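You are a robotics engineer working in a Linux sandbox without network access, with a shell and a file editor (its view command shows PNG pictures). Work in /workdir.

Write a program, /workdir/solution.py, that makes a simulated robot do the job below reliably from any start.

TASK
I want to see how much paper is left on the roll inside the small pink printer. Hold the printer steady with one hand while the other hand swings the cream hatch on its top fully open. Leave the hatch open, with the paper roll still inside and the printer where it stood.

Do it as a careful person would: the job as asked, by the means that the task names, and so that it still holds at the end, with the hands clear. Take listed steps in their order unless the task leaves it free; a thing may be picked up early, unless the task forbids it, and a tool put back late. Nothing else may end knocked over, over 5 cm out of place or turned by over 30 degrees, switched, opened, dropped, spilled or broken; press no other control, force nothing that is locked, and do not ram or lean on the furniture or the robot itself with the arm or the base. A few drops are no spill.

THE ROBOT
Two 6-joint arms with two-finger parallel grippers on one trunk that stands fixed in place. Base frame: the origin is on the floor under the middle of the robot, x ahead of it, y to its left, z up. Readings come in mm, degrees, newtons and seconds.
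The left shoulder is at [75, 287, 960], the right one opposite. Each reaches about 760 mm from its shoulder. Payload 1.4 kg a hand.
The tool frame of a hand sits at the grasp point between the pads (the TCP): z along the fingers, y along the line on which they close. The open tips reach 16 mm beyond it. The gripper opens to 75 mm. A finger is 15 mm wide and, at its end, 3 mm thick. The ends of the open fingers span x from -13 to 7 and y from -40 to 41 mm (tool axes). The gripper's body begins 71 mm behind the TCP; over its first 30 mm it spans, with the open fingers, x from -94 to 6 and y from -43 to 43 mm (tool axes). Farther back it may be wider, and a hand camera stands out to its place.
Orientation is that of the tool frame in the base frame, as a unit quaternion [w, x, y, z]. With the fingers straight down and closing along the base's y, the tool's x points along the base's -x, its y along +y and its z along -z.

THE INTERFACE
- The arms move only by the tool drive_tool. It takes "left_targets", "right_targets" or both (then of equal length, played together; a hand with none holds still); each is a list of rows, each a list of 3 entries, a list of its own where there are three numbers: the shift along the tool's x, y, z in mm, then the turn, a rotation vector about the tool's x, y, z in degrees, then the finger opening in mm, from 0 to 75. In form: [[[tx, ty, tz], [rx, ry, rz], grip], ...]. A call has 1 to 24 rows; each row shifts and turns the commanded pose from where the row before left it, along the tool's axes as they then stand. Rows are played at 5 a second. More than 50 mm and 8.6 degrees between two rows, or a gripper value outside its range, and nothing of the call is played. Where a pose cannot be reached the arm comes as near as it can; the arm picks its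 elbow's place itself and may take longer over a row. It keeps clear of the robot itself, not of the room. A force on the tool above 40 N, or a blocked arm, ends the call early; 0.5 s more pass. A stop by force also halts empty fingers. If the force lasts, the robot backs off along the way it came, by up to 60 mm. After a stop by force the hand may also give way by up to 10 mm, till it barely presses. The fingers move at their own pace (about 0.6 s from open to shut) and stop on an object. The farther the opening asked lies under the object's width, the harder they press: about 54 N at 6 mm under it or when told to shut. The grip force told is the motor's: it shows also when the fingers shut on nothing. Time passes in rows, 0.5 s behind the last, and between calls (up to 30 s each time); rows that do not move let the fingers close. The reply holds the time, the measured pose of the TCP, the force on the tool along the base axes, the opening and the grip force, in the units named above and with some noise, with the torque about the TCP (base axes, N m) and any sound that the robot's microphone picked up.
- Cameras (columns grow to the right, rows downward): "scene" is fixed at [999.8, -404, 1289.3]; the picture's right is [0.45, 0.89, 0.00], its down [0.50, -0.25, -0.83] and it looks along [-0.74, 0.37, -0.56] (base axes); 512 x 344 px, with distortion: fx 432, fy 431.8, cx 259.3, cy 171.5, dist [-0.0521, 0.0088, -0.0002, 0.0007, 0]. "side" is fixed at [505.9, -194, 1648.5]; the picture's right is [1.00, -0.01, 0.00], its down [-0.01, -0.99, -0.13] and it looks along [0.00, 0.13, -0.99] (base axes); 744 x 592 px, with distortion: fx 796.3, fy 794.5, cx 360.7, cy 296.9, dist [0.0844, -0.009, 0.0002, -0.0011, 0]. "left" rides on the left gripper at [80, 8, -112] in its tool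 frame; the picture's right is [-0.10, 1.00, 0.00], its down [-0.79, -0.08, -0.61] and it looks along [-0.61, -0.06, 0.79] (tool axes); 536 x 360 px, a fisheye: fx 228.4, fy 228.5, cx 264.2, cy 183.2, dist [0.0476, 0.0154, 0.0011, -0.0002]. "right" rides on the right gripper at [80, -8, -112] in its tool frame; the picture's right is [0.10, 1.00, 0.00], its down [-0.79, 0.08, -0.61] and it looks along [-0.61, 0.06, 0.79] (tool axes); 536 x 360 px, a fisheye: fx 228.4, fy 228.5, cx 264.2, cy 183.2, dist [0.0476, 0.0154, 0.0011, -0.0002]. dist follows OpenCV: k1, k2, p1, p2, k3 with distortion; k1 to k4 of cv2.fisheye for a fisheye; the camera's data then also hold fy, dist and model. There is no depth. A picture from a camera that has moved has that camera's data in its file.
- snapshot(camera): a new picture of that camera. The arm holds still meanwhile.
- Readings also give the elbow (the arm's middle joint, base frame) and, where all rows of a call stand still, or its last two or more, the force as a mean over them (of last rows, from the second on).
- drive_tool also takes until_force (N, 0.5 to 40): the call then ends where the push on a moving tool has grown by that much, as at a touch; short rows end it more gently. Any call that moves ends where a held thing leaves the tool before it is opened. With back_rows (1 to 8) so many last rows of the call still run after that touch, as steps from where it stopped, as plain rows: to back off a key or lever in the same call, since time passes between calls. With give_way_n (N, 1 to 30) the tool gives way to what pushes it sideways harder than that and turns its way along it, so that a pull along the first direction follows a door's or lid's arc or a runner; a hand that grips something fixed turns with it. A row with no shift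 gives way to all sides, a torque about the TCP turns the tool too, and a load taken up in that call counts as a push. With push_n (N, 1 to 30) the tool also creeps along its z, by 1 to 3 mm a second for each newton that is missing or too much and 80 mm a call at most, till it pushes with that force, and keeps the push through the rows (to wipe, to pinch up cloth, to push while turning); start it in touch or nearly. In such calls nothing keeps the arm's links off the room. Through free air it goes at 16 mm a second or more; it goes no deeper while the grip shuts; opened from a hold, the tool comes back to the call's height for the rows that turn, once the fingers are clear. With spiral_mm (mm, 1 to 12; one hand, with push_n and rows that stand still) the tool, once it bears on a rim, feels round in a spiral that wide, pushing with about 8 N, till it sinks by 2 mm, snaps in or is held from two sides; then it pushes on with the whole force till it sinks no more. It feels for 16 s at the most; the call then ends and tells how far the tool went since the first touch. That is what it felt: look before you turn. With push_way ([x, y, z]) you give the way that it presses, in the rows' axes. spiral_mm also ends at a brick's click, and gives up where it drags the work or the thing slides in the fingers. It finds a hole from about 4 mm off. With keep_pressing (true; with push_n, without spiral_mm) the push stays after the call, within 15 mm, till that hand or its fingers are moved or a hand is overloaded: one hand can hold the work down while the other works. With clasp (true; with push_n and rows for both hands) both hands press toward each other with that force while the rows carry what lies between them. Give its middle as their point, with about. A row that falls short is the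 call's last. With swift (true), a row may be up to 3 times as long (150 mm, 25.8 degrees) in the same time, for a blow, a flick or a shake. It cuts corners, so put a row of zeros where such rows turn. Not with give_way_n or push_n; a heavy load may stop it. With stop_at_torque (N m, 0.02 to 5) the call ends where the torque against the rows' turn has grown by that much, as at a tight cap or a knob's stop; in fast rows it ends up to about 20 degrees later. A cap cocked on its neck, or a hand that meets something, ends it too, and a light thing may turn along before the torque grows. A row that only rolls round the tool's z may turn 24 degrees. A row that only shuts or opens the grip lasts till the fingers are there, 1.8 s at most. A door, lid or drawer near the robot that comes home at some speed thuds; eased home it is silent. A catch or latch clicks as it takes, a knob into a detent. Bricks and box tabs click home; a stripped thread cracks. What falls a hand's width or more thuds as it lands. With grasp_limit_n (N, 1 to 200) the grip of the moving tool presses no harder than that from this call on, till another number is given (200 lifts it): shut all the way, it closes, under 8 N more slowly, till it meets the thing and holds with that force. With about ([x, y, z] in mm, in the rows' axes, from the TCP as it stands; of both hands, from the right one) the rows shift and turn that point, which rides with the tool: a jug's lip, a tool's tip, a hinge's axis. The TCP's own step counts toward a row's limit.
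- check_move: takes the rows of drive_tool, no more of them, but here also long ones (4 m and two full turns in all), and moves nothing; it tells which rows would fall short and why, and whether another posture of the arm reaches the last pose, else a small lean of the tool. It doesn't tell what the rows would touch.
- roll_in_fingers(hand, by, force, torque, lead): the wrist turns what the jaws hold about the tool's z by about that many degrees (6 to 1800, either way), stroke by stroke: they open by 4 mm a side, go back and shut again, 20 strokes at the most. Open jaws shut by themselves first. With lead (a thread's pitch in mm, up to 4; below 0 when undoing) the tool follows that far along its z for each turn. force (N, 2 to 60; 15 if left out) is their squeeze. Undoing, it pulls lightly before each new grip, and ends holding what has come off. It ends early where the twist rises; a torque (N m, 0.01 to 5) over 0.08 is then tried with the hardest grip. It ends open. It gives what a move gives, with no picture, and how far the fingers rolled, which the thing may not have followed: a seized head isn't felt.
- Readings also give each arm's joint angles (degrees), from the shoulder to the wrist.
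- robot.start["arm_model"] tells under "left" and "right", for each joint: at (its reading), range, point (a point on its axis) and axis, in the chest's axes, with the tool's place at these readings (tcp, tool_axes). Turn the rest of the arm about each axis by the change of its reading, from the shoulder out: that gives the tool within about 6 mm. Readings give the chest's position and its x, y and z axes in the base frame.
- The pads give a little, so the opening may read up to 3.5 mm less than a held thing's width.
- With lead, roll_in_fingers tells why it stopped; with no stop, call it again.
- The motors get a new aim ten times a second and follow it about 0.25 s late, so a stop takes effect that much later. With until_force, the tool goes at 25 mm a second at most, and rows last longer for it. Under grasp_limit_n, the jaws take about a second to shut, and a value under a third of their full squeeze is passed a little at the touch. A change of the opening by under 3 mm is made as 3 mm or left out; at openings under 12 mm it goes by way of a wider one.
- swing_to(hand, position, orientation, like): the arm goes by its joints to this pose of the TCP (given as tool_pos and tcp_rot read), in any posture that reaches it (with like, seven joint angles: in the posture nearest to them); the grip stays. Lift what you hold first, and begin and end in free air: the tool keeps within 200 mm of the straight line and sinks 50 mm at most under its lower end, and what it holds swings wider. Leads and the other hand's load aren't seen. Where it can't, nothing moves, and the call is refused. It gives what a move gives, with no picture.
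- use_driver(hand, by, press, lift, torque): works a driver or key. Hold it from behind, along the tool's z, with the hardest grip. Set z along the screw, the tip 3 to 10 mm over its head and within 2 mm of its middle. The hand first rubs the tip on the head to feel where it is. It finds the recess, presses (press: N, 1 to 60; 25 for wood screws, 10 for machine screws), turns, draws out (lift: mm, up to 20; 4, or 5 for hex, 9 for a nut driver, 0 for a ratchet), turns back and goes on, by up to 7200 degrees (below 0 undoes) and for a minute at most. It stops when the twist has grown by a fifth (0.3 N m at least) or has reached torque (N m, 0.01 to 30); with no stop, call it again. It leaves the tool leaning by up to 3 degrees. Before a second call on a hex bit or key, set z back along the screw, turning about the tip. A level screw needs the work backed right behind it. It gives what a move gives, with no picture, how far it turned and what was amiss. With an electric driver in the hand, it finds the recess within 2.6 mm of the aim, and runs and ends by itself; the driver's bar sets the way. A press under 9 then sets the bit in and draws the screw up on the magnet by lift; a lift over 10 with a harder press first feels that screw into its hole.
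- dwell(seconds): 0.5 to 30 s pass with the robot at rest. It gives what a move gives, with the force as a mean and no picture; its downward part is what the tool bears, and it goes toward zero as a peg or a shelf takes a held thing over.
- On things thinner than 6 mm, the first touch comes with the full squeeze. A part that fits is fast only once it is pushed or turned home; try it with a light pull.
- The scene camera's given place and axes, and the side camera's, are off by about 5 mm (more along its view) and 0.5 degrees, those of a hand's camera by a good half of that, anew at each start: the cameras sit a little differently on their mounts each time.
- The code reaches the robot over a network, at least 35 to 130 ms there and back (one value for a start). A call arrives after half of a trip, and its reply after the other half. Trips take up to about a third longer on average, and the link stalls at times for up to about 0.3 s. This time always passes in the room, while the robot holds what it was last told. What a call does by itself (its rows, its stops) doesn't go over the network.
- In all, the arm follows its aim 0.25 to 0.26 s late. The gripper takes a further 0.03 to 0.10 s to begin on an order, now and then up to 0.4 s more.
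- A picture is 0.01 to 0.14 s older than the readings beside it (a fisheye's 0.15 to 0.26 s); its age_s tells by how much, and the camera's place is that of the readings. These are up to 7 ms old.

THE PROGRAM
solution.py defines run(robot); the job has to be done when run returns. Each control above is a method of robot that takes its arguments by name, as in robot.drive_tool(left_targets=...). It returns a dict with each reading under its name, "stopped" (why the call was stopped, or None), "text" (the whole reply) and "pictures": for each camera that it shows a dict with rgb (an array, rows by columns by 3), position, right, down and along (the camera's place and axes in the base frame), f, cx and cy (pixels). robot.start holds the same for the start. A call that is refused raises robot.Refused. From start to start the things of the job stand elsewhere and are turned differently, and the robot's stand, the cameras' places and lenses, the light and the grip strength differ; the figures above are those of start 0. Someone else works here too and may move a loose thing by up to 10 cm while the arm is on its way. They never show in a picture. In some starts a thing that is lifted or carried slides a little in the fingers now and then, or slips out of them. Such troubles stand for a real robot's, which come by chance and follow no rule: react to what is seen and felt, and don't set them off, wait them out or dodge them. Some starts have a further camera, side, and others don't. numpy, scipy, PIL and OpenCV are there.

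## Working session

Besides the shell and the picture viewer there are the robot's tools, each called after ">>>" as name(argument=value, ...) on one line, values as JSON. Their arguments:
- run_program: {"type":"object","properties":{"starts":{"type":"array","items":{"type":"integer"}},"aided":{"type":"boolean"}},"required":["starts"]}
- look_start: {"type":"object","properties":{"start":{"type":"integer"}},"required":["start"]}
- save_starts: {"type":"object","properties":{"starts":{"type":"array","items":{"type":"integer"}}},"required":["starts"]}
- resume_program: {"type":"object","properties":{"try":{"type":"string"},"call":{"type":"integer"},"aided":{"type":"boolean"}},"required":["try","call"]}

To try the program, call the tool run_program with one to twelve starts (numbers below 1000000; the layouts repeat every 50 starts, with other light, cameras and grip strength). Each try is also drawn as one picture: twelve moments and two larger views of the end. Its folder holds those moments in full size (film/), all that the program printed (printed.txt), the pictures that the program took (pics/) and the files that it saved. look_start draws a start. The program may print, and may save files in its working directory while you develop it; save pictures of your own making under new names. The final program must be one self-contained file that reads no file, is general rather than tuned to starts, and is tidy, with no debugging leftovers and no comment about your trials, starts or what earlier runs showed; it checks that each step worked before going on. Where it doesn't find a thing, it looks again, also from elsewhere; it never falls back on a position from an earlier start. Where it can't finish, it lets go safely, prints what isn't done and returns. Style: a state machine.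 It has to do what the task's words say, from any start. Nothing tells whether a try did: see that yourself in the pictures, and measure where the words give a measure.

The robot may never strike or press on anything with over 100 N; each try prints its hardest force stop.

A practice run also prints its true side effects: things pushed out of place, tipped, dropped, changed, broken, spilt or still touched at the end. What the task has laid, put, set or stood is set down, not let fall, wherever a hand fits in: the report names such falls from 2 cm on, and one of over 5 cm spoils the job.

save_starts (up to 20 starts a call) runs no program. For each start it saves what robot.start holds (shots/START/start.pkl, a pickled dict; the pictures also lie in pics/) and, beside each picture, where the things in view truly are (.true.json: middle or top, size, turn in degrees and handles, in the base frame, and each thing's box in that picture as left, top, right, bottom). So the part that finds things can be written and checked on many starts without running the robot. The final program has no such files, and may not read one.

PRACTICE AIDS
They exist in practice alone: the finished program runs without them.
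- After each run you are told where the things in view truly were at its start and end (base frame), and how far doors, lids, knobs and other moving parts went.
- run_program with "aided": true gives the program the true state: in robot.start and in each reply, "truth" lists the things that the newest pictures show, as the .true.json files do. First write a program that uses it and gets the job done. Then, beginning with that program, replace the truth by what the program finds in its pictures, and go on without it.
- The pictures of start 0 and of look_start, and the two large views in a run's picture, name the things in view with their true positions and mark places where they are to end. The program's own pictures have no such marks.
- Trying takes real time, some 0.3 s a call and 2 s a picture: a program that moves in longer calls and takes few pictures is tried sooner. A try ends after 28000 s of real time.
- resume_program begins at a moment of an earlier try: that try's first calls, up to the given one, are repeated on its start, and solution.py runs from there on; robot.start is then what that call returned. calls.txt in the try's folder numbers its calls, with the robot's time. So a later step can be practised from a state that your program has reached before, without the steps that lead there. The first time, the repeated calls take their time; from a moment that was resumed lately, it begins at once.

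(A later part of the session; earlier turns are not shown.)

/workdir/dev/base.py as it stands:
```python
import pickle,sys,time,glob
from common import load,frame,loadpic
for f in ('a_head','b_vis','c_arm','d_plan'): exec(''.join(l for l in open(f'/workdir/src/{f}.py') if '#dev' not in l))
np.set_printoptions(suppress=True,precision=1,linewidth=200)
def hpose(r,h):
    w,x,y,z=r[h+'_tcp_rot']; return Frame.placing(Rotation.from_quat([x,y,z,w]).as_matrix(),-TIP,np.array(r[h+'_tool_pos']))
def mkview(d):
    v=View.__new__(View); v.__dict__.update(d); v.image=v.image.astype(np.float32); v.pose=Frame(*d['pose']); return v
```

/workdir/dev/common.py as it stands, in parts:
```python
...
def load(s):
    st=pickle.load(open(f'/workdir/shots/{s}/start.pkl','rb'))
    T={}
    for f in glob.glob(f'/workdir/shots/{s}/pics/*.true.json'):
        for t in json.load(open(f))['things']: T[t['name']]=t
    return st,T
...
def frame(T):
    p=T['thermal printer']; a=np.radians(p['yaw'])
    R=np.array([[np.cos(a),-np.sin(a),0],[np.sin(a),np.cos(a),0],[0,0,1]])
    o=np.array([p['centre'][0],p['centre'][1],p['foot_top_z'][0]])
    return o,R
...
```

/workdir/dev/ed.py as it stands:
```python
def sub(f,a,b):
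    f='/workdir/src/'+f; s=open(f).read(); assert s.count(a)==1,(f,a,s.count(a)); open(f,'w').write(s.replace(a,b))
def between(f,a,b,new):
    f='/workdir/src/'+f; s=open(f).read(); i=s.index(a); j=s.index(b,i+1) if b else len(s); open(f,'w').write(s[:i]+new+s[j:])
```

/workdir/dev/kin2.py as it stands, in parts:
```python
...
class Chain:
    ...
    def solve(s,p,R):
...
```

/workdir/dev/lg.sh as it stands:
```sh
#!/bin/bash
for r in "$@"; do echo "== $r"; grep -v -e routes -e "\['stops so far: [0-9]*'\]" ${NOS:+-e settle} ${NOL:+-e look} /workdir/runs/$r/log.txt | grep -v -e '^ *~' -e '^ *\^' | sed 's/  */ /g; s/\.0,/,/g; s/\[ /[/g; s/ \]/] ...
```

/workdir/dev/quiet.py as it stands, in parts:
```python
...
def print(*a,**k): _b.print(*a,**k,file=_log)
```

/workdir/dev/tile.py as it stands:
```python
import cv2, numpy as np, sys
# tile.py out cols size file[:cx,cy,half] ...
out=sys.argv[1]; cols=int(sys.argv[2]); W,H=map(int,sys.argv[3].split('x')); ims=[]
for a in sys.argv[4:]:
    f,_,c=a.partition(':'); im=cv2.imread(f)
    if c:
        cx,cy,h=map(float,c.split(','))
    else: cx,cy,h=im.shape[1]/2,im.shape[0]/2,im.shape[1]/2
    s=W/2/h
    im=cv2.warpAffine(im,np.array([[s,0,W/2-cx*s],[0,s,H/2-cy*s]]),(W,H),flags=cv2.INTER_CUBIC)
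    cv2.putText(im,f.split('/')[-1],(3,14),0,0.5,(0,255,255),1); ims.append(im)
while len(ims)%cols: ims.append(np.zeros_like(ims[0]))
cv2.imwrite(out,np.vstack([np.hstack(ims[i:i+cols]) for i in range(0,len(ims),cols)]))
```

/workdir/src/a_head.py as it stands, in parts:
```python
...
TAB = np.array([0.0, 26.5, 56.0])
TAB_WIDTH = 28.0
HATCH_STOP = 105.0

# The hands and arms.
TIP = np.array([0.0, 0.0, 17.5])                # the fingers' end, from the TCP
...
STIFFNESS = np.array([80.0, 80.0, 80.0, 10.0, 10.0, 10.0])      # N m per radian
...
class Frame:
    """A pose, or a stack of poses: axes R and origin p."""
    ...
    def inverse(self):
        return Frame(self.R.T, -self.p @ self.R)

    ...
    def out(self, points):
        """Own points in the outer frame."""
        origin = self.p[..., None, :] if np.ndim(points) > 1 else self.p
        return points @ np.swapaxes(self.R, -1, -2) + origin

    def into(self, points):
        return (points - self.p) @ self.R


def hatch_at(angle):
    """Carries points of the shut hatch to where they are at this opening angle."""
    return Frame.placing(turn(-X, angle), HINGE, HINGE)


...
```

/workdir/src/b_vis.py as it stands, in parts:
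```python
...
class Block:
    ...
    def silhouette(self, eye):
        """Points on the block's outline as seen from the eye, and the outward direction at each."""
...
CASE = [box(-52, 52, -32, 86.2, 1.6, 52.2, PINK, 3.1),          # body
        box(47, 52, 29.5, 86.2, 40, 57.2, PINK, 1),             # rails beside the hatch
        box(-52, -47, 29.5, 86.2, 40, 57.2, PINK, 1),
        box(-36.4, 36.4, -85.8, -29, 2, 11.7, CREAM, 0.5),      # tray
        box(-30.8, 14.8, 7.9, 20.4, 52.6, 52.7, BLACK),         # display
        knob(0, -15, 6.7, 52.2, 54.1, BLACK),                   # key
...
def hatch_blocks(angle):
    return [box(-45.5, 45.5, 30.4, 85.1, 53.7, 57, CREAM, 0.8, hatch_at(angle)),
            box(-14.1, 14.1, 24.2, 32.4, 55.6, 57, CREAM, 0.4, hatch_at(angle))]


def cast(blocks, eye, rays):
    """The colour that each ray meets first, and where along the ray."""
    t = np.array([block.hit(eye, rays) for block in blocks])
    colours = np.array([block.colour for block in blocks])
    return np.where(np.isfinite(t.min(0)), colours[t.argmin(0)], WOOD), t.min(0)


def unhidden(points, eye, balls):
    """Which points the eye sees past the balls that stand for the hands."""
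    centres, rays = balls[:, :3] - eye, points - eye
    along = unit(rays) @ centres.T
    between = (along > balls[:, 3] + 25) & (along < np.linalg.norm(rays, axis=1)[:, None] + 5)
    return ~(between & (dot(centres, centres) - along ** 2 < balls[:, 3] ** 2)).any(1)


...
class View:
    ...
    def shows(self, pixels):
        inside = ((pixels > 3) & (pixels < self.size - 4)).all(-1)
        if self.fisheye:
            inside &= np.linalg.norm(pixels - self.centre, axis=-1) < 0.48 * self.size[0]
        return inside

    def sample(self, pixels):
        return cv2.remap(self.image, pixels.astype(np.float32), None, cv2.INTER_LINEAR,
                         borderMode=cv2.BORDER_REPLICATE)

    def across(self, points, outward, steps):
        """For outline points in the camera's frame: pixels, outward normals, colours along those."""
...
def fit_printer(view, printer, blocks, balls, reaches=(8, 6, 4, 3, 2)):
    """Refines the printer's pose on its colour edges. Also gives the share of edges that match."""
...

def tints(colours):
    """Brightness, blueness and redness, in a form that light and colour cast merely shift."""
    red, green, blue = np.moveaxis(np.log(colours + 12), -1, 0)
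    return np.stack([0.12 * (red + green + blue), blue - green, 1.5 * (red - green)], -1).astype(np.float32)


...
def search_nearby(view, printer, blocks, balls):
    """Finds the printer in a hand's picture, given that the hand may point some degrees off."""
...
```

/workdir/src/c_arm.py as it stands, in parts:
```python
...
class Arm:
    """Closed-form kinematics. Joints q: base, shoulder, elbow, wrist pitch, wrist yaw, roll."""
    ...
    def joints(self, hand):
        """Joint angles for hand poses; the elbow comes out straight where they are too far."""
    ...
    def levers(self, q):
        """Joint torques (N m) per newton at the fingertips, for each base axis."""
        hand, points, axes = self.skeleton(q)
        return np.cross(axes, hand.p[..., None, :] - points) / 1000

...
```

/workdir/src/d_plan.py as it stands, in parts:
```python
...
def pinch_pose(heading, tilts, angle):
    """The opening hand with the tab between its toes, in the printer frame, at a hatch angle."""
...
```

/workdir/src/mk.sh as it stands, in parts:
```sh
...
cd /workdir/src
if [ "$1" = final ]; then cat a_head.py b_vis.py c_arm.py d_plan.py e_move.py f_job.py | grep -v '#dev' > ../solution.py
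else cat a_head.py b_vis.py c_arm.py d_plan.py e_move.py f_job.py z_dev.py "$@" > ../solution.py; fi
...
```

>>> run_program(starts=[11,19,22,25], aided=true)

```text
start 11: the program ran to its end; ended at 100 s after 111 calls; force stops 0; side effects: none; picture: runs/013_start11/film.png
truly, at the start (base frame, mm): thermal printer middle [500.0, -41.0, 778.0], turned -32.0 degrees; thermal printer lid middle [530.0, 7.0, 805.0], turned to -0.0 degrees (shut 0.0, open 105.0); thermal printer design dial middle [470.0, -37.0, 807.0], turned to -0.0 degrees (shut -45.0, open 45.0); print key middle [492.0, -54.0, 802.0], slid to -0.0 (shut 0.0, open 2.0); thermal printer power switch middle [507.0, -65.0, 805.0], slid to 0.0 (shut 0.0, open 10.0)
truly, at the end (base frame, mm): thermal printer middle [501.0, -43.0, 778.0], turned -34.0 degrees; thermal printer lid middle [554.0, 37.0, 831.0], turned to 105.0 degrees (shut 0.0, open 105.0); thermal printer power switch middle [508.0, -67.0, 805.0], slid to 0.0 (shut 0.0, open 10.0); thermal printer design dial middle [471.0, -38.0, 807.0], turned to -0.0 degrees (shut -45.0, open 45.0); print key middle [493.0, -55.0, 802.0], slid to -0.0 (shut 0.0, open 2.0); paper roll middle [532.0, 2.0, 779.0], turned -34.0 degrees
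truly, parts that move: thermal printer lid turns from 0 (shut) to 105 (open) degrees: -0 at the start, -0 to 105 on the way, 105 at the end; thermal printer design dial turns from -45 (shut) to 45 (open) degrees: -0 at the start, -0 to -0 on the way, -0 at the end; print key slides from 0 (shut) to 2 (open) mm: -0 at the start, -0 to -0 on the way, -0 at the end; thermal printer power switch slides from 0 (shut) to 10 (open) mm: 0 at the start, 0 to 0 on the way, 0 at the end; october page turns from 0 (shut) to 178 (open) degrees: -0 at the start, -0 to -0 on the way, -0 at the end; blank page turns from 0 (shut) to 178 (open) degrees: -0 at the start, -0 to -0 on the way, -0 at the end

start 19: the program ran to its end; ended at 91 s after 107 calls; force stops 0; side effects: none; picture: runs/013_start19/film.png
truly, at the start (base frame, mm): thermal printer middle [461.0, -117.0, 778.0], turned -69.0 degrees; thermal printer lid middle [514.0, -97.0, 805.0], turned to -0.0 degrees (shut 0.0, open 105.0); thermal printer power switch middle [452.0, -141.0, 805.0], slid to 0.0 (shut 0.0, open 10.0); print key middle [447.0, -122.0, 802.0], slid to -0.0 (shut 0.0, open 2.0); thermal printer design dial middle [439.0, -96.0, 807.0], turned to -0.0 degrees (shut -45.0, open 45.0); pencil middle [710.0, -100.0, 754.0], turned -12.0 degrees
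truly, at the end (base frame, mm): thermal printer middle [461.0, -120.0, 778.0], turned -71.0 degrees; thermal printer lid middle [551.0, -89.0, 831.0], turned to 105.0 degrees (shut 0.0, open 105.0); thermal printer power switch middle [451.0, -144.0, 805.0], slid to 0.0 (shut 0.0, open 10.0); print key middle [446.0, -125.0, 802.0], slid to -0.0 (shut 0.0, open 2.0); thermal printer design dial middle [439.0, -98.0, 807.0], turned to -0.0 degrees (shut -45.0, open 45.0); paper roll middle [512.0, -104.0, 779.0], turned -72.0 degrees; striped planet sticker middle [671.0, 329.0, 766.0], turned -90.0 degrees; coral sunburst sticker middle [669.0, 355.0, 766.0], turned -90.0 degrees; slim teal star sticker middle [690.0, 342.0, 766.0], turned -90.0 degrees
truly, parts that move: thermal printer lid turns from 0 (shut) to 105 (open) degrees: -0 at the start, -0 to 105 on the way, 105 at the end; thermal printer power switch slides from 0 (shut) to 10 (open) mm: 0 at the start, 0 to 0 on the way, 0 at the end; print key slides from 0 (shut) to 2 (open) mm: -0 at the start, -0 to -0 on the way, -0 at the end; thermal printer design dial turns from -45 (shut) to 45 (open) degrees: -0 at the start, -0 to -0 on the way, -0 at the end

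start 22: the program ran to its end; ended at 73 s after 77 calls; force stops 0; side effects: none; picture: runs/013_start22/film.png
truly, at the start (base frame, mm): thermal printer middle [490.0, 9.0, 778.0], turned 29.0 degrees; thermal printer lid middle [462.0, 59.0, 805.0], turned to -0.0 degrees (shut 0.0, open 105.0); thermal printer design dial middle [472.0, -16.0, 807.0], turned to -0.0 degrees (shut -45.0, open 45.0); print key middle [497.0, -4.0, 802.0], slid to -0.0 (shut 0.0, open 2.0); thermal printer power switch middle [515.0, 4.0, 805.0], slid to 0.0 (shut 0.0, open 10.0)
truly, at the end (base frame, mm): thermal printer middle [490.0, 10.0, 778.0], turned 29.0 degrees; thermal printer lid middle [443.0, 93.0, 831.0], turned to 105.0 degrees (shut 0.0, open 105.0); paper roll middle [463.0, 56.0, 779.0], turned 29.0 degrees; thermal printer design dial middle [472.0, -15.0, 807.0], turned to -0.0 degrees (shut -45.0, open 45.0); print key middle [497.0, -3.0, 802.0], slid to -0.0 (shut 0.0, open 2.0); thermal printer power switch middle [515.0, 4.0, 805.0], slid to 0.0 (shut 0.0, open 10.0)
truly, parts that move: thermal printer lid turns from 0 (shut) to 105 (open) degrees: -0 at the start, -0 to 105 on the way, 105 at the end; thermal printer design dial turns from -45 (shut) to 45 (open) degrees: -0 at the start, -0 to -0 on the way, -0 at the end; print key slides from 0 (shut) to 2 (open) mm: -0 at the start, -0 to -0 on the way, -0 at the end; thermal printer power switch slides from 0 (shut) to 10 (open) mm: 0 at the start, 0 to 0 on the way, 0 at the end; october page turns from 0 (shut) to 178 (open) degrees: -0 at the start, -0 to -0 on the way, -0 at the end; blank page turns from 0 (shut) to 178 (open) degrees: -0 at the start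, -0 to -0 on the way, -0 at the end; tracker page turns from 0 (shut) to 124 (open) degrees: -0.3 at the start, -0.3 to -0.3 on the way, -0.3 at the end

start 25: the program ran to its end; ended at 79 s after 88 calls; force stops 0; side effects: none; picture: runs/013_start25/film.png
truly, at the start (base frame, mm): thermal printer middle [513.0, 4.0, 778.0], turned -151.0 degrees; thermal printer lid middle [540.0, -46.0, 805.0], turned to -0.0 degrees (shut 0.0, open 105.0); thermal printer power switch middle [488.0, 10.0, 805.0], slid to 0.0 (shut 0.0, open 10.0); print key middle [505.0, 18.0, 802.0], slid to -0.0 (shut 0.0, open 2.0); thermal printer design dial middle [531.0, 29.0, 807.0], turned to -0.0 degrees (shut -45.0, open 45.0)
truly, at the end (base frame, mm): thermal printer middle [513.0, 5.0, 778.0], turned -151.0 degrees; thermal printer lid middle [558.0, -79.0, 831.0], turned to 105.0 degrees (shut 0.0, open 105.0); thermal printer power switch middle [488.0, 10.0, 805.0], slid to 0.0 (shut 0.0, open 10.0); print key middle [506.0, 18.0, 802.0], slid to -0.0 (shut 0.0, open 2.0); thermal printer design dial middle [531.0, 29.0, 807.0], turned to 0.0 degrees (shut -45.0, open 45.0); paper roll middle [538.0, -43.0, 779.0], turned -151.0 degrees
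truly, parts that move: thermal printer lid turns from 0 (shut) to 105 (open) degrees: -0 at the start, -0 to 105 on the way, 105 at the end; thermal printer power switch slides from 0 (shut) to 10 (open) mm: 0 at the start, 0 to 0 on the way, 0 at the end; print key slides from 0 (shut) to 2 (open) mm: -0 at the start, -0 to -0 on the way, -0 at the end; thermal printer design dial turns from -45 (shut) to 45 (open) degrees: -0 at the start, -0 to -0 on the way, 0 at the end; october page turns from 0 (shut) to 178 (open) degrees: -0 at the start, -0 to -0 on the way, -0 at the end; blank page turns from 0 (shut) to 178 (open) degrees: -0 at the start, -0 to -0 on the way, -0 at the end
```

```bash
cd /workdir; NOS=1 NOL=1 dev/lg.sh $(cd runs; ls -d 013_*) | grep -v -e '!!' -e 'STATE \(find\|choose\|inspect\|hold\)'
```

```text
== 013_start11
 plan right 90 (36, 44) 105.0 [-38. 5. 26. 55. -78.] cap 13 H 20 clear 8 room 39 slack 218 margin 14 apart 11 lens 116 faults 0
STATE pinch
STATE unlatch
 #36 pull 13.0 ang 3.1 r 57.1 x 1.6 F [-0. -0. 13.] w 27.2 | H [-0. 1. -18.] lid 0.2 d [0 0 1] 0 0
 #38 pull 14.5 ang 3.2 r 56.7 x 1.5 F [-0. -0. 14.] w 27.2 | H [-0. 1. -18.] lid 0.2 d [0 0 1] 0 0
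 #40 pull 16.0 ang 3.6 r 56.5 x 1.8 F [-0. -0. 16.] w 27.2 | H [-0. 1. -18.] lid 0.2 d [0 0 1] 0 0
 #42 pull 17.5 ang 3.8 r 56.3 x 1.6 F [-0. -1. 17.] w 27.2 | H [-0. 1. -18.] lid 0.3 d [0 0 1] 0 0
 #44 pull 19.0 ang 4.2 r 55.9 x 1.5 F [-0. -1. 19.] w 27.2 | H [-0. 1. -18.] lid 0.4 d [0 0 1] 0 0
TROUBLE stopped in row 2 (right hand): the held thing left the tool; the commanded pose is now the measured one
STATE back_off
 #53 cams lid 68.5 d [1 -2 0] -1 0
STATE pinch
STATE swing
 #82 pull -3.0 ang 90.5 r 60.2 x -0.4 F [0. 4. -1.] w 27.2 | H [-1. 0. -11.] lid 88.7 d [1 -2 0] -1 0
 #84 pull -3.0 ang 93.5 r 60.5 x -0.6 F [0. 4. -1.] w 27.2 | H [-1. 0. -11.] lid 91.8 d [1 -2 0] -1 0
 #86 pull -5.5 ang 103.4 r 61.8 x -0.6 F [-0. 4. -0.] w 27.2 | H [-1. 0. -11.] lid 100.9 d [1 -2 0] -1 0
 #88 pull -5.5 ang 107.8 r 61.8 x -0.7 F [0. 5. -2.] w 27.2 | H [-1. 0. -11.] lid 105.0 d [1 -2 0] -2 0
 #90 pull -5.5 ang 108.0 r 62.1 x -1.1 F [0. 7. -4.] w 27.2 | H [-1. 0. -11.] lid 105.0 d [1 -2 1] -2 0
 #92 pull -8.0 ang 108.2 r 62.4 x -1.5 F [0. 9. -5.] w 27.2 | H [-1. 0. -11.] lid 105.0 d [1 -2 1] -2 0
STATE let_go
 #99 cams lid 105.0 d [1 -2 0] -2 0
STATE withdraw
 #104 cams lid 105.0 d [1 -2 0] -2 0
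 #111 cams lid 105.0 d [1 -2 0] -2 0
clock 99.0 calls 111
== 013_start19
 plan right 90 (36, 36) 105.0 [-35. 7. 30. 57. -83.] cap 14 H 19 clear 8 room 35 slack 202 margin 34 apart 9 lens 116 faults 0
STATE pinch
STATE unlatch
 #32 pull 13.0 ang 3.8 r 57.4 x 1.0 F [-0. 0. 12.] w 27.2 | H [-1. 0. -18.] lid 0.2 d [0 0 1] 0 0
 #34 pull 14.5 ang 4.3 r 57.1 x 1.7 F [-0. 0. 13.] w 27.2 | H [-1. 0. -18.] lid 0.2 d [0 0 1] 0 0
 #36 pull 16.0 ang 4.7 r 57.0 x 1.2 F [-0. 0. 15.] w 27.2 | H [-1. 0. -18.] lid 0.2 d [0 0 1] 0 0
 #38 pull 17.5 ang 5.2 r 56.7 x 1.5 F [-0. 0. 16.] w 27.2 | H [-1. 0. -18.] lid 0.3 d [0 0 1] 0 0
 #40 pull 19.0 ang 5.9 r 56.5 x 1.6 F [-0. 0. 17.] w 27.2 | H [-1. 0. -18.] lid 0.7 d [0 0 1] 0 0
TROUBLE stopped in row 2 (right hand): the held thing left the tool; the commanded pose is now the measured one
STATE back_off
 #49 cams lid 80.5 d [-1 -3 0] -2 0
STATE pinch
STATE swing
 #76 pull -3.0 ang 92.8 r 60.1 x -0.8 F [0. 4. -2.] w 27.2 | H [-1. -0. -11.] lid 92.1 d [-1 -3 0] -2 0
 #78 pull -3.0 ang 93.8 r 60.0 x -0.6 F [0. 4. -2.] w 27.2 | H [-1. -0. -11.] lid 92.9 d [-1 -3 0] -2 0
 #80 pull -5.5 ang 97.6 r 61.0 x 0.0 F [-0. 6. -2.] w 27.2 | H [-1. -0. -11.] lid 96.7 d [-1 -3 0] -2 0
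 #82 pull -5.5 ang 102.0 r 60.8 x -0.1 F [-0. 6. -2.] w 27.2 | H [-1. -0. -11.] lid 101.3 d [-1 -3 1] -2 0
 #84 pull -5.5 ang 105.2 r 61.0 x 0.1 F [-0. 6. -3.] w 27.2 | H [-1. -0. -11.] lid 105.0 d [-1 -3 0] -2 0
 #86 pull -5.5 ang 105.4 r 60.9 x 0.3 F [-0. 7. -4.] w 27.2 | H [-1. -0. -11.] lid 105.0 d [0 -3 1] -2 0
 #88 pull -8.0 ang 105.7 r 61.2 x 0.3 F [-0. 9. -5.] w 27.2 | H [-1. -0. -11.] lid 105.0 d [0 -3 1] -2 0
STATE let_go
 #95 cams lid 105.0 d [0 -3 0] -2 0
STATE withdraw
 #100 cams lid 105.0 d [0 -3 0] -2 0
 #107 cams lid 105.0 d [0 -3 0] -2 0
clock 90.6 calls 107
== 013_start22
 plan left -90 (29, 29) 105.0 [-36. 7. 38. 55. -79.] cap 14 H 20 clear 8 room 35 slack 245 margin 15 apart 10 lens 116 faults 0
STATE pinch
STATE unlatch
 #33 pull 13.0 ang 2.6 r 59.3 x 3.6 F [-0. 3. 12.] w 27.4 | H [-0. -0. -18.] lid 0.2 d [0 1 1] 0 0
 #35 pull 14.5 ang 2.9 r 59.2 x 3.7 F [-0. 3. 13.] w 27.4 | H [-0. -0. -18.] lid 0.2 d [0 1 1] 0 0
 #37 pull 16.0 ang 3.0 r 59.4 x 3.8 F [-0. 4. 15.] w 27.4 | H [-0. -0. -18.] lid 0.2 d [0 1 1] 0 0
 #39 pull 17.5 ang 3.2 r 59.4 x 4.0 F [-0. 4. 16.] w 27.4 | H [-0. -0. -18.] lid 0.3 d [0 1 1] 0 0
 #41 pull 19.0 ang 28.4 r 61.3 x 3.7 F [1. -2. 7.] w 27.4 | H [-0. -0. -18.] lid 26.4 d [0 1 0] 0 0
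STATE swing
 #44 pull -3.0 ang 49.1 r 59.1 x 3.5 F [-0. 3. 3.] w 27.4 | H [-1. -0. -18.] lid 46.4 d [0 1 0] 0 0
 #46 pull -3.0 ang 69.5 r 59.5 x 3.9 F [-0. 4. 2.] w 27.4 | H [-1. -0. -18.] lid 65.9 d [0 1 0] 0 0
 #48 pull -3.0 ang 90.6 r 60.2 x 3.7 F [0. 3. -0.] w 27.4 | H [-1. -0. -18.] lid 86.5 d [0 1 0] 0 0
 #50 pull -3.0 ang 93.7 r 60.2 x 3.3 F [0. 4. 0.] w 27.4 | H [-1. -0. -18.] lid 89.7 d [0 1 0] 0 0
 #52 pull -3.0 ang 94.3 r 60.0 x 3.3 F [0. 4. 0.] w 27.4 | H [-1. -0. -18.] lid 90.1 d [0 1 0] 0 0
 #54 pull -5.5 ang 110.0 r 60.9 x 2.3 F [-0. 4. -2.] w 27.4 | H [-1. -0. -18.] lid 105.0 d [0 1 0] 0 0
 #56 pull -5.5 ang 111.0 r 60.9 x 2.2 F [0. 5. -3.] w 27.4 | H [-1. -0. -18.] lid 105.0 d [0 1 1] 0 0
 #58 pull -8.0 ang 112.2 r 60.9 x 1.9 F [0. 7. -4.] w 27.4 | H [-1. -0. -18.] lid 105.0 d [0 1 0] 0 0
STATE let_go
 #65 cams lid 105.0 d [0 1 0] 0 0
STATE withdraw
 #70 cams lid 105.0 d [0 1 0] 0 0
 #77 cams lid 105.0 d [0 1 0] 0 0
clock 72.2 calls 77
== 013_start25
 plan left 90 (36, 52) 105.0 [34. 10. -210. 62. -100.] cap 16 H 29 clear 8 room 18 slack 172 margin 42 apart 7 lens 128 faults 0
STATE pinch
STATE unlatch
 #49 pull 13.0 ang 4.8 r 57.8 x -1.3 F [-0. 0. 12.] w 27.3 | H [-0. 1. -26.] lid 0.2 d [0 1 0] 0 0
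 #51 pull 14.5 ang 6.3 r 57.7 x -1.5 F [-0. 0. 13.] w 27.3 | H [-0. 1. -26.] lid 0.6 d [0 1 1] 0 0
 #54 pull 16.0 ang 53.5 r 61.9 x -0.7 F [-2. 2. 6.] w 27.0 | H [-0. 1. -27.] lid 49.5 d [0 1 1] 0 0
STATE swing
 #57 pull -3.0 ang 70.9 r 60.4 x 3.8 F [-0. 5. -0.] w 27.3 | H [-0. 1. -27.] lid 66.9 d [0 1 0] 0 0
 #59 pull -3.0 ang 89.9 r 61.1 x 4.0 F [-0. 6. -2.] w 27.3 | H [-0. 1. -27.] lid 86.7 d [0 1 0] 0 0
 #61 pull -3.0 ang 91.0 r 61.1 x 4.2 F [-0. 5. -2.] w 27.3 | H [-0. 1. -27.] lid 87.3 d [0 1 0] 0 0
 #63 pull -5.5 ang 91.8 r 61.9 x 4.2 F [-0. 8. -2.] w 27.3 | H [-0. 1. -27.] lid 88.1 d [0 1 0] 0 0
 #65 pull -8.0 ang 100.8 r 62.5 x 4.6 F [0. 6. -0.] w 27.3 | H [-0. 1. -27.] lid 97.0 d [0 1 0] 0 0
 #67 pull -8.0 ang 107.8 r 62.6 x 4.5 F [0. 7. -2.] w 27.3 | H [-0. 1. -27.] lid 104.8 d [0 1 0] 0 0
 #69 pull -8.0 ang 108.8 r 61.6 x 4.7 F [-0. 9. -4.] w 27.3 | H [0. 1. -27.] lid 105.0 d [0 1 0] 0 0
STATE let_go
 #76 cams lid 105.0 d [0 1 0] 0 0
STATE withdraw
 #81 cams lid 105.0 d [0 1 0] 0 0
 #88 cams lid 105.0 d [0 1 0] 0 0
clock 78.8 calls 88
```

```bash
cd /workdir/dev; cat > t.py <<'E'
from base import *
st,_=load(0); arms={h:Arm(st,h) for h in ('left','right')}
KD=np.array([5,5,5,1.5,1.5,1.5])
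for s,op,hd,t in ((11,'right',90,36),(19,'right',90,36),(25,'left',90,36),(24,'left',90,29),(0,'right',90,36),(18,'left',90,43),(9,'right',90,62),(22,'left',-90,29),(3,'right',-90,43),(4,'left',-90,56),(7,'right',-90,43)):
    o,P=frame(load(s)[1]); pr=Frame(P,o); a=arms[op]; q=a.joints(pr@pinch_pose(hd,(t,t),0.)); L=a.levers(q)@P
    C=L.T@(L/STIFFNESS[:,None])*1000+.3*np.eye(3); B=np.linalg.inv(L.T@(L/KD[:,None]))/1000; K=np.linalg.inv(C); out=[]
    best=-np.linalg.solve(C[:2,:2],C[:2,2])
    for b in ((0,-.3),(0,0),(0,.3),best/np.linalg.norm(best)*.3):
        cmd=TAB+C@(18*np.array([*b,1.])); th=0;v=0;cr=0;mx=0
        for i in range(1500):
            H=hatch_at(np.degrees(th)); F=K@(cmd-H.out(TAB))-B@(v*H.R@Z); ft=F@H.R@Z-5; fr=-F@H.R@Y+1.5e-3*v*v/60
            v+=ft/1.5e-3*1e-3
            if v<=0 or th>1.83: break
            th+=v/60*1e-3; cr+=fr*v/60*1e-3; mx=max(mx,fr)
        out.append('%3.0f cr %4.1f mx %2.0f'%(np.degrees(th),cr,mx))
    print(s,hd,t,C[:,2],best,' | '.join(out))
E
python3 t.py
```

```text
11 90 36 [1.9 4.4 6.1] [-0.2 -0.6]  59 cr  7.0 mx 11 |  76 cr  8.0 mx 14 |  90 cr 11.3 mx 21 |  59 cr  7.0 mx 11
19 90 36 [-0.3  5.1  5.4] [ 0.  -0.6]  49 cr  0.8 mx  5 |  76 cr  0.5 mx 10 |  91 cr  3.7 mx 20 |  49 cr  0.8 mx  5
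25 90 36 [-1.9  4.4  6.6] [ 0.2 -0.6]  62 cr  9.7 mx 14 |  77 cr 11.2 mx 17 |  90 cr 14.7 mx 23 |  63 cr  9.7 mx 14
24 90 29 [2.2 3.2 5.1] [-0.2 -0.4]  52 cr  6.6 mx  9 |  70 cr  5.9 mx  9 |  90 cr  7.7 mx 14 |  54 cr  6.5 mx  9
0 90 36 [-2.4  3.5  6.4] [ 0.3 -0.5]  60 cr 10.5 mx 14 |  76 cr 11.5 mx 16 |  91 cr 14.4 mx 20 |  62 cr 10.5 mx 14
18 90 43 [-0.   5.7  8.7] [ 0.  -0.9]  66 cr 14.6 mx 23 |  76 cr 17.0 mx 27 |  85 cr 20.3 mx 33 |  66 cr 14.6 mx 23
9 90 62 [ 2.4  4.7 10.8] [-0.4 -1.2]  61 cr 17.5 mx 31 |  68 cr 19.3 mx 35 |  74 cr 21.5 mx 40 |  62 cr 17.6 mx 31
22 -90 29 [ 1.7 -3.8  5. ] [-0.2  0.5]  24 cr  5.7 mx 16 |  27 cr  4.2 mx 11 |  30 cr  2.3 mx  6 |  30 cr  2.5 mx  7
3 -90 43 [ 1.6 -5.2  8.7] [-0.2  0.8]  26 cr  8.2 mx 21 |  29 cr  6.8 mx 17 |  33 cr  5.2 mx 13 |  33 cr  5.2 mx 13
4 -90 56 [ 2.7 -3.4  8.8] [-0.5  0.8]  30 cr  9.2 mx 21 |  34 cr  7.7 mx 17 |  38 cr  6.0 mx 13 |  37 cr  6.3 mx 13
7 -90 43 [-1.7 -5.1  6.5] [0.2 0.8]  18 cr  5.1 mx 18 |  20 cr  3.9 mx 13 |  22 cr  2.5 mx  9 |  22 cr  2.5 mx  9
```

```bash
cd /workdir/runs; ls 013_start11/pics/*.png | sed 's/.*\///' | tr '\n' ' '; python3 ../dev/tile.py ../dev/t.png 4 400x270 013_start11/pics/05{0_scene,2_left,3_right}.png 013_start11/pics/09{6_scene,8_left,9_right}.png 013_start11/pics/1{01_scene,04_right,08_scene,10_left}.png 013_start22/pics/06{4_left,5_right}.png
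```

```text
000_left.png 000_right.png 000_scene.png 000_side.png 003_scene.png 004_side.png 007_left.png 009_left.png 011_left.png 016_left.png 018_left.png 021_right.png 023_right.png 027_right.png 030_right.png 042_scene.png 044_scene.png 046_scene.png 048_scene.png 050_scene.png 057_scene.png 058_side.png 059_left.png 060_right.png 062_left.png 064_left.png 066_left.png 071_left.png 073_left.png 076_right.png 078_right.png 085_right.png 088_right.png 093_scene.png 095_scene.png 097_scene.png 099_scene.png 101_scene.png 103_scene.png 107_scene.png 108_side.png 109_left.png 110_right.png 112_scene.png 113_side.png 114_left.png 115_right.png 120_scene.png 121_side.png 122_left.png 123_right.png [ WARN:0@0.026] global loadsave.cpp:275 findDecoder imread_('013_start11/pics/052_left.png'): can't open/read file: check file path/integrity
Traceback (most recent call last):
  File "/workdir/runs/../dev/tile.py", line 8, in <module>
    else: cx,cy,h=im.shape[1]/2,im.shape[0]/2,im.shape[1]/2
                  ^^^^^^^^
AttributeError: 'NoneType' object has no attribute 'shape'
```

View /workdir/dev/t.png

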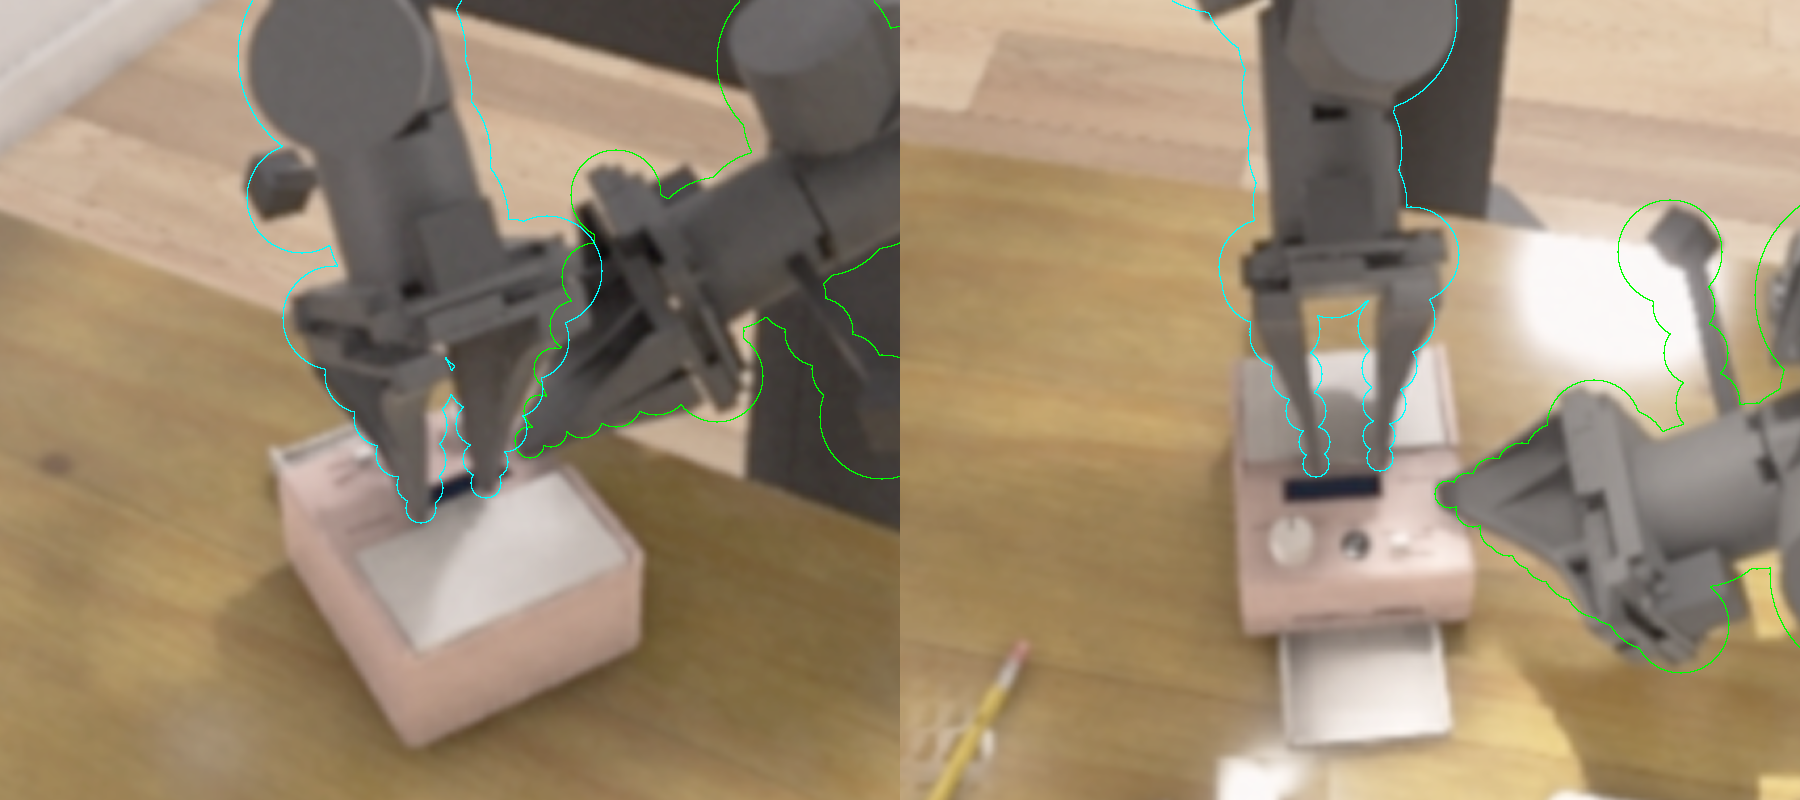

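```bash
cd /workdir/runs; python3 ../dev/tile.py ../dev/t.png 4 400x270 013_start11/pics/0{57_scene,59_left,60_right}.png 013_start11/pics/1{07_scene,09_left,10_right,12_scene,15_right,20_scene,22_left}.png $(ls 013_start22/pics/*_left.png | tail -3 | head -1) $(ls 013_start22/pics/*_right.png | tail -3 | head -1)
```

```text
(no output)
```

View /workdir/dev/t.png

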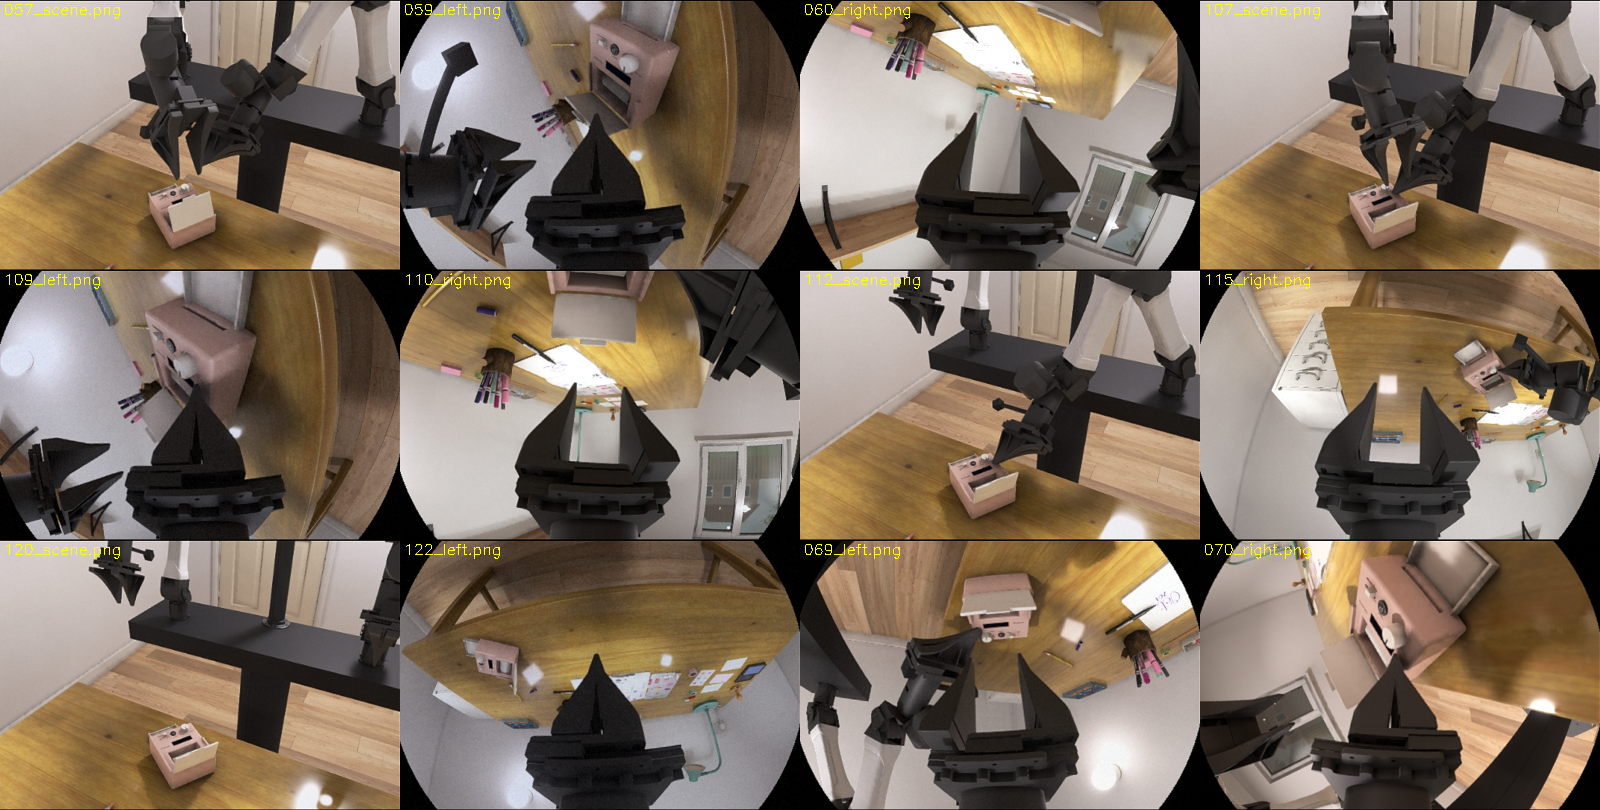

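```bash
cd /workdir/dev; cat > t.py <<'E'
from ed import *
sub('b_vis.py',"def tints(colours):",'''def hatch_votes(view, printer, balls):
    """For each whole degree of opening, how much of the hatch's cream outline the picture shows."""
    pose = view.pose.inverse() @ printer
    eye, votes = pose.inverse().p, []
    for angle in ANGLES:
        points, outward = hatch_blocks(angle)[0].silhouette(eye)
        pixels, _, colour = view.across(pose.out(points), outward @ pose.R.T, np.array([-1.0, 1.0]))
        seen = unhidden(points, eye, balls) & view.shows(pixels) & (cast(CASE, eye, points - eye)[1] > 0.99)
        warmth = np.log((colour[..., 0] + 12) / (colour[..., 2] + 12))
        votes.append(np.tanh((warmth[seen, 1] - warmth[seen, 0]) / 0.2).sum())
    return np.array(votes)


def tints(colours):''')
sub('a_head.py',"HATCH_STOP = 105.0\n","HATCH_STOP = 105.0\nANGLES = np.arange(0.0, 111.0)\n")
E
python3 t.py; cat > tang.py <<'E'
from base import *
import collections
res=collections.defaultdict(list)
for r in sorted(glob.glob('../runs/01[13]_*')):
    L=pickle.load(open(r+'/log.pkl','rb')); V=L['views']; out=[]
    for i,v in enumerate(V):
        true=v['T']['thermal printer lid']['now']
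        grp=[w['cam'] for w in V[max(0,i-1):i+3]]
        if v['cam']=='scene' and (i+1<len(V) and V[i+1]['cam']=='scene'): continue
        if true<5 and v['cam'] in('left','right') and i%4: continue
        view=mkview(v['view']); o,P=frame(v['T']); g=Frame(*v['printer']) if v['printer'] else Frame(P,o)
        bl=CASE+hatch_blocks(0 if v['cam'] in('scene','side') else true+4)
        pr,q=fit_printer(view,g,bl,v['balls'])
        if view.fisheye:
            if q<.7: pr,q=search_nearby(view,g,bl,v['balls'])
            if q<.5: continue
        t=time.time(); w=hatch_votes(view,pr,v['balls']); t=time.time()-t; a=w.argmax(); q1=q
        if not view.fisheye:
            pr,q=fit_printer(view,pr,CASE+hatch_blocks(a),v['balls'],(4,3,2)); w=hatch_votes(view,pr,v['balls']); a=w.argmax()
        other=w[abs(ANGLES-a)>12].max()
        res[v['cam'] if not view.fisheye else 'hand'].append((r[-9:],v['n'],true,a-true,w.max(),other,q1,q))
print(t)
for k,v in res.items():
    e=np.array([x[3] for x in v]); print(k,len(v),'med %.1f'%np.median(e),'p90 %.1f'%np.percentile(abs(e),90),'minq %.2f'%min(x[-1] for x in v))
    for x in v:
        if abs(x[3])>3 or (k=='scene' and x[2]>5): print('   %s #%d true %.0f err %.0f peak %.0f other %.0f q %.2f %.2f'%x)
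E
python3 tang.py
```

```text
0.1320054531097412
scene 39 med 2.0 p90 22.0 minq 0.60
   1_start11 #3 true -0 err 22 peak 50 other 46 q 0.84 0.72
   1_start11 #36 true -0 err 24 peak 44 other 42 q 0.88 0.75
   1_start11 #62 true -0 err 24 peak 44 other 42 q 0.89 0.75
   1_start24 #49 true 86 err -13 peak 39 other 31 q 0.59 0.77
   1_start24 #76 true 88 err -15 peak 36 other 29 q 0.57 0.79
   1_start24 #98 true 97 err -25 peak 37 other 32 q 0.60 0.77
   1_start24 #128 true 105 err -2 peak 45 other 32 q 0.56 0.92
   1_start24 #133 true 105 err -2 peak 46 other 33 q 0.64 0.90
   1_start24 #140 true 105 err -2 peak 48 other 34 q 0.64 0.89
   11_start3 #48 true 27 err -1 peak 59 other 54 q 0.78 0.85
   11_start3 #90 true 85 err 4 peak 64 other 36 q 0.62 0.77
   11_start3 #110 true 91 err 5 peak 66 other 40 q 0.61 0.83
   11_start3 #134 true 105 err 5 peak 67 other 47 q 0.69 0.85
   11_start3 #139 true 105 err 5 peak 66 other 46 q 0.68 0.85
   11_start3 #146 true 105 err 5 peak 67 other 47 q 0.68 0.86
   11_start7 #3 true -0 err 8 peak 54 other 44 q 0.84 0.82
   11_start7 #47 true -0 err 6 peak 54 other 44 q 0.79 0.80
   11_start7 #86 true -0 err 6 peak 54 other 43 q 0.78 0.78
   3_start11 #3 true -0 err 22 peak 50 other 46 q 0.84 0.72
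   3_start11 #50 true 68 err -2 peak 47 other 38 q 0.57 0.86
   3_start11 #96 true 105 err -3 peak 38 other 15 q 0.62 0.84
   3_start11 #101 true 105 err -3 peak 40 other 15 q 0.63 0.86
   3_start11 #108 true 105 err -3 peak 41 other 21 q 0.65 0.86
   3_start19 #3 true -0 err 18 peak 50 other 49 q 0.81 0.82
   3_start19 #46 true 80 err -0 peak 32 other 24 q 0.68 0.83
   3_start19 #92 true 105 err 1 peak 58 other 11 q 0.64 0.82
   3_start19 #97 true 105 err 1 peak 62 other 12 q 0.60 0.83
   3_start19 #104 true 105 err 1 peak 62 other 12 q 0.62 0.84
   3_start22 #62 true 105 err 3 peak 48 other 23 q 0.61 0.71
   3_start22 #67 true 105 err 3 peak 48 other 22 q 0.61 0.71
   3_start22 #74 true 105 err 5 peak 48 other 26 q 0.53 0.60
   3_start25 #73 true 105 err 2 peak 70 other 30 q 0.64 0.91
   3_start25 #78 true 105 err 2 peak 70 other 29 q 0.64 0.91
   3_start25 #85 true 105 err 1 peak 73 other 31 q 0.70 0.96
side 38 med 0.5 p90 80.1 minq 0.00
   1_start11 #37 true -0 err 22 peak 33 other 33 q 0.74 0.71
   1_start11 #63 true -0 err 25 peak 33 other 33 q 0.73 0.74
   1_start24 #50 true 86 err -73 peak 2 other 1 q 0.89 0.89
   1_start24 #77 true 88 err -78 peak 3 other 0 q 0.87 0.86
   1_start24 #99 true 97 err -85 peak 2 other 0 q 0.89 0.88
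   1_start24 #129 true 105 err -93 peak 1 other 0 q 0.87 0.88
   11_start3 #49 true 27 err -27 peak 0 other 0 q 0.00 0.00
   11_start3 #91 true 85 err 5 peak 4 other 2 q 0.83 0.85
   11_start3 #111 true 91 err -91 peak 0 other 0 q 0.78 0.79
   11_start3 #135 true 105 err -20 peak 2 other 2 q 0.80 0.82
   3_start11 #97 true 105 err -105 peak 0 other 0 q 0.00 0.00
   3_start19 #98 true 105 err 4 peak 72 other 46 q 0.70 0.94
   3_start19 #105 true 105 err 4 peak 72 other 48 q 0.71 0.98
   3_start22 #4 true -0 err 5 peak 53 other 41 q 0.92 0.92
hand 114 med 1.0 p90 38.7 minq 0.56
   1_start24 #51 true 86 err 4 peak 79 other 48 q 0.97 0.97
   1_start24 #52 true 86 err -67 peak 14 other 13 q 0.78 0.78
   1_start24 #54 true 86 err 4 peak 79 other 49 q 0.97 0.97
   1_start24 #56 true 86 err 3 peak 71 other 55 q 0.94 0.94
   1_start24 #78 true 88 err 4 peak 81 other 52 q 0.98 0.98
   1_start24 #79 true 88 err -70 peak 14 other 13 q 0.78 0.78
   1_start24 #81 true 88 err 4 peak 80 other 52 q 0.98 0.98
   1_start24 #100 true 97 err 4 peak 80 other 53 q 0.99 0.99
   1_start24 #101 true 97 err -56 peak 22 other 20 q 0.86 0.86
   1_start24 #103 true 97 err -54 peak 19 other 19 q 0.85 0.85
   1_start24 #105 true 97 err -37 peak 11 other 8 q 0.86 0.86
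   1_start24 #109 true 97 err -78 peak 13 other 12 q 0.82 0.82
   1_start24 #111 true 97 err 4 peak 82 other 53 q 1.00 1.00
   1_start24 #130 true 105 err 4 peak 81 other 55 q 0.99 0.99
   1_start24 #131 true 105 err -17 peak 22 other 22 q 0.86 0.86
   1_start24 #136 true 105 err -13 peak 28 other 25 q 0.87 0.87
   1_start24 #143 true 105 err 5 peak 40 other 30 q 0.72 0.72
   11_start3 #62 true 27 err 6 peak 35 other 18 q 0.88 0.88
   11_start3 #92 true 85 err -29 peak 4 other 4 q 0.61 0.61
   11_start3 #95 true 85 err 4 peak 49 other 33 q 0.80 0.80
   11_start3 #97 true 85 err 4 peak 43 other 26 q 0.93 0.93
   11_start3 #101 true 85 err 3 peak 37 other 27 q 0.96 0.96
   11_start3 #112 true 91 err -40 peak 9 other 8 q 0.66 0.66
   11_start3 #113 true 91 err 4 peak 49 other 30 q 0.76 0.76
   11_start3 #115 true 91 err 4 peak 49 other 31 q 0.81 0.81
   3_start11 #67 true 68 err 4 peak 69 other 27 q 0.93 0.93
   3_start11 #104 true 105 err -7 peak 27 other 25 q 0.74 0.74
   3_start11 #110 true 105 err 4 peak 56 other 11 q 0.91 0.91
   3_start11 #111 true 105 err -6 peak 42 other 41 q 0.74 0.74
   3_start19 #49 true 80 err 4 peak 42 other 12 q 0.79 0.79
   3_start19 #53 true 80 err -24 peak 14 other 13 q 0.90 0.90
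   3_start19 #55 true 80 err -40 peak 15 other 12 q 0.85 0.85
   3_start19 #58 true 80 err -46 peak 15 other 11 q 0.83 0.83
   3_start19 #60 true 80 err -46 peak 15 other 11 q 0.83 0.83
   3_start19 #62 true 80 err 4 peak 80 other 41 q 1.00 1.00
   3_start19 #64 true 80 err 4 peak 78 other 40 q 0.96 0.96
   3_start19 #94 true 105 err -70 peak 17 other 13 q 0.82 0.82
   3_start19 #95 true 105 err 4 peak 83 other 54 q 1.00 1.00
   3_start19 #99 true 105 err -70 peak 17 other 13 q 0.82 0.82
   3_start19 #106 true 105 err 4 peak 71 other 30 q 0.88 0.88
   3_start22 #65 true 105 err -39 peak 6 other 5 q 0.86 0.86
   3_start22 #70 true 105 err -38 peak 6 other 5 q 0.86 0.86
   3_start22 #77 true 105 err 5 peak 70 other 24 q 0.79 0.79
   3_start25 #10 true -0 err 4 peak 50 other 32 q 0.75 0.75
   3_start25 #88 true 105 err 5 peak 62 other 6 q 0.83 0.83
```

```bash
cd /workdir/dev; cat > t.py <<'E'
from base import *
rows=[];data=[]
for r in sorted(glob.glob('../runs/01[13]_*')):
    L=pickle.load(open(r+'/log.pkl','rb')); V=L['views']
    for i,v in enumerate(V):
        true=v['T']['thermal printer lid']['now']
        if v['cam']=='scene' and (i+1<len(V) and V[i+1]['cam']=='scene'): continue
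        if true<5 and v['cam'] in('left','right') and i%4: continue
        view=mkview(v['view']); o,P=frame(v['T']); g=Frame(*v['printer']) if v['printer'] else Frame(P,o)
        bl=CASE+hatch_blocks(true); pr,q=fit_printer(view,g,bl,v['balls'])
        if view.fisheye and q<.7: pr,q=search_nearby(view,g,bl,v['balls'])
        if q<.55: continue
        data.append(dict(v,run=r[-11:],true=true,fit=(pr.R,pr.p),guess=(g.R,g.p)))
        eye=pr.into(view.pose.p); rng=np.random.default_rng(0)
        def med(pts):
            px=view.pixels(view.pose.into(pr.out(pts))); ok=unhidden(pts,eye,v['balls'])&view.shows(px)&((1-cast(bl,eye,pts-eye)[1])*np.linalg.norm(pts-eye,axis=1)<6)
            if ok.sum()<30: return np.full(3,np.nan)
            R,G,B=np.log(view.sample(px[ok][None])[0]+12).T; return np.median([G,R-G,G-B],1)
        lid=med(hatch_at(true).out(rng.uniform([-40,35,55],[40,80,55],(200,3)))); deck=med(rng.uniform([-46,-2,52],[46,6,52],(200,3))); wood=med(rng.uniform([-130,-100,0],[130,160,0],(300,3)))
        rows.append([true,view.fisheye,*(lid-deck),*(wood-deck),*deck])
pickle.dump(data,open('ang.pkl','wb'))
rows=np.array(rows); np.set_printoptions(precision=2)
for nm,m in (('shut',rows[:,0]<40),('open',rows[:,0]>40)):
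    for f in (0,1):
        print(nm,f); print(np.nanpercentile(rows[m&(rows[:,1]==f),2:],[0,50,100],axis=0))
E
python3 t.py
```

```text
shut 0
[[-0.11 -0.16 -0.04 -0.56  0.04  0.4   4.67  0.12  0.  ]
 [ 0.16 -0.12 -0.03 -0.46  0.09  0.46  5.31  0.16  0.05]
 [ 0.77 -0.07  0.01  0.17  0.14  0.53  5.41  0.22  0.1 ]]
shut 1
[[-0.12 -0.18 -0.05 -0.86  0.01  0.2   4.69  0.14  0.01]
 [ 0.2  -0.14 -0.02 -0.36  0.06  0.39  5.07  0.19  0.07]
 [ 0.64 -0.1   0.    0.07  0.09  0.45  5.3   0.23  0.1 ]]
open 0
[[-0.29 -0.15 -0.04 -0.78  0.04  0.42  4.93  0.12  0.02]
 [ 0.06 -0.06  0.03 -0.49  0.11  0.47  5.28  0.16  0.06]
 [ 0.28  0.03  0.17 -0.31  0.14  0.54  5.42  0.22  0.11]]
open 1
[[-0.54 -0.15 -0.04 -0.74  0.01  0.22  4.7   0.13  0.01]
 [-0.03 -0.09 -0.   -0.45  0.07  0.39  5.15  0.18  0.06]
 [ 0.3  -0.02  0.06  0.    0.13  0.51  5.39  0.23  0.12]]
```

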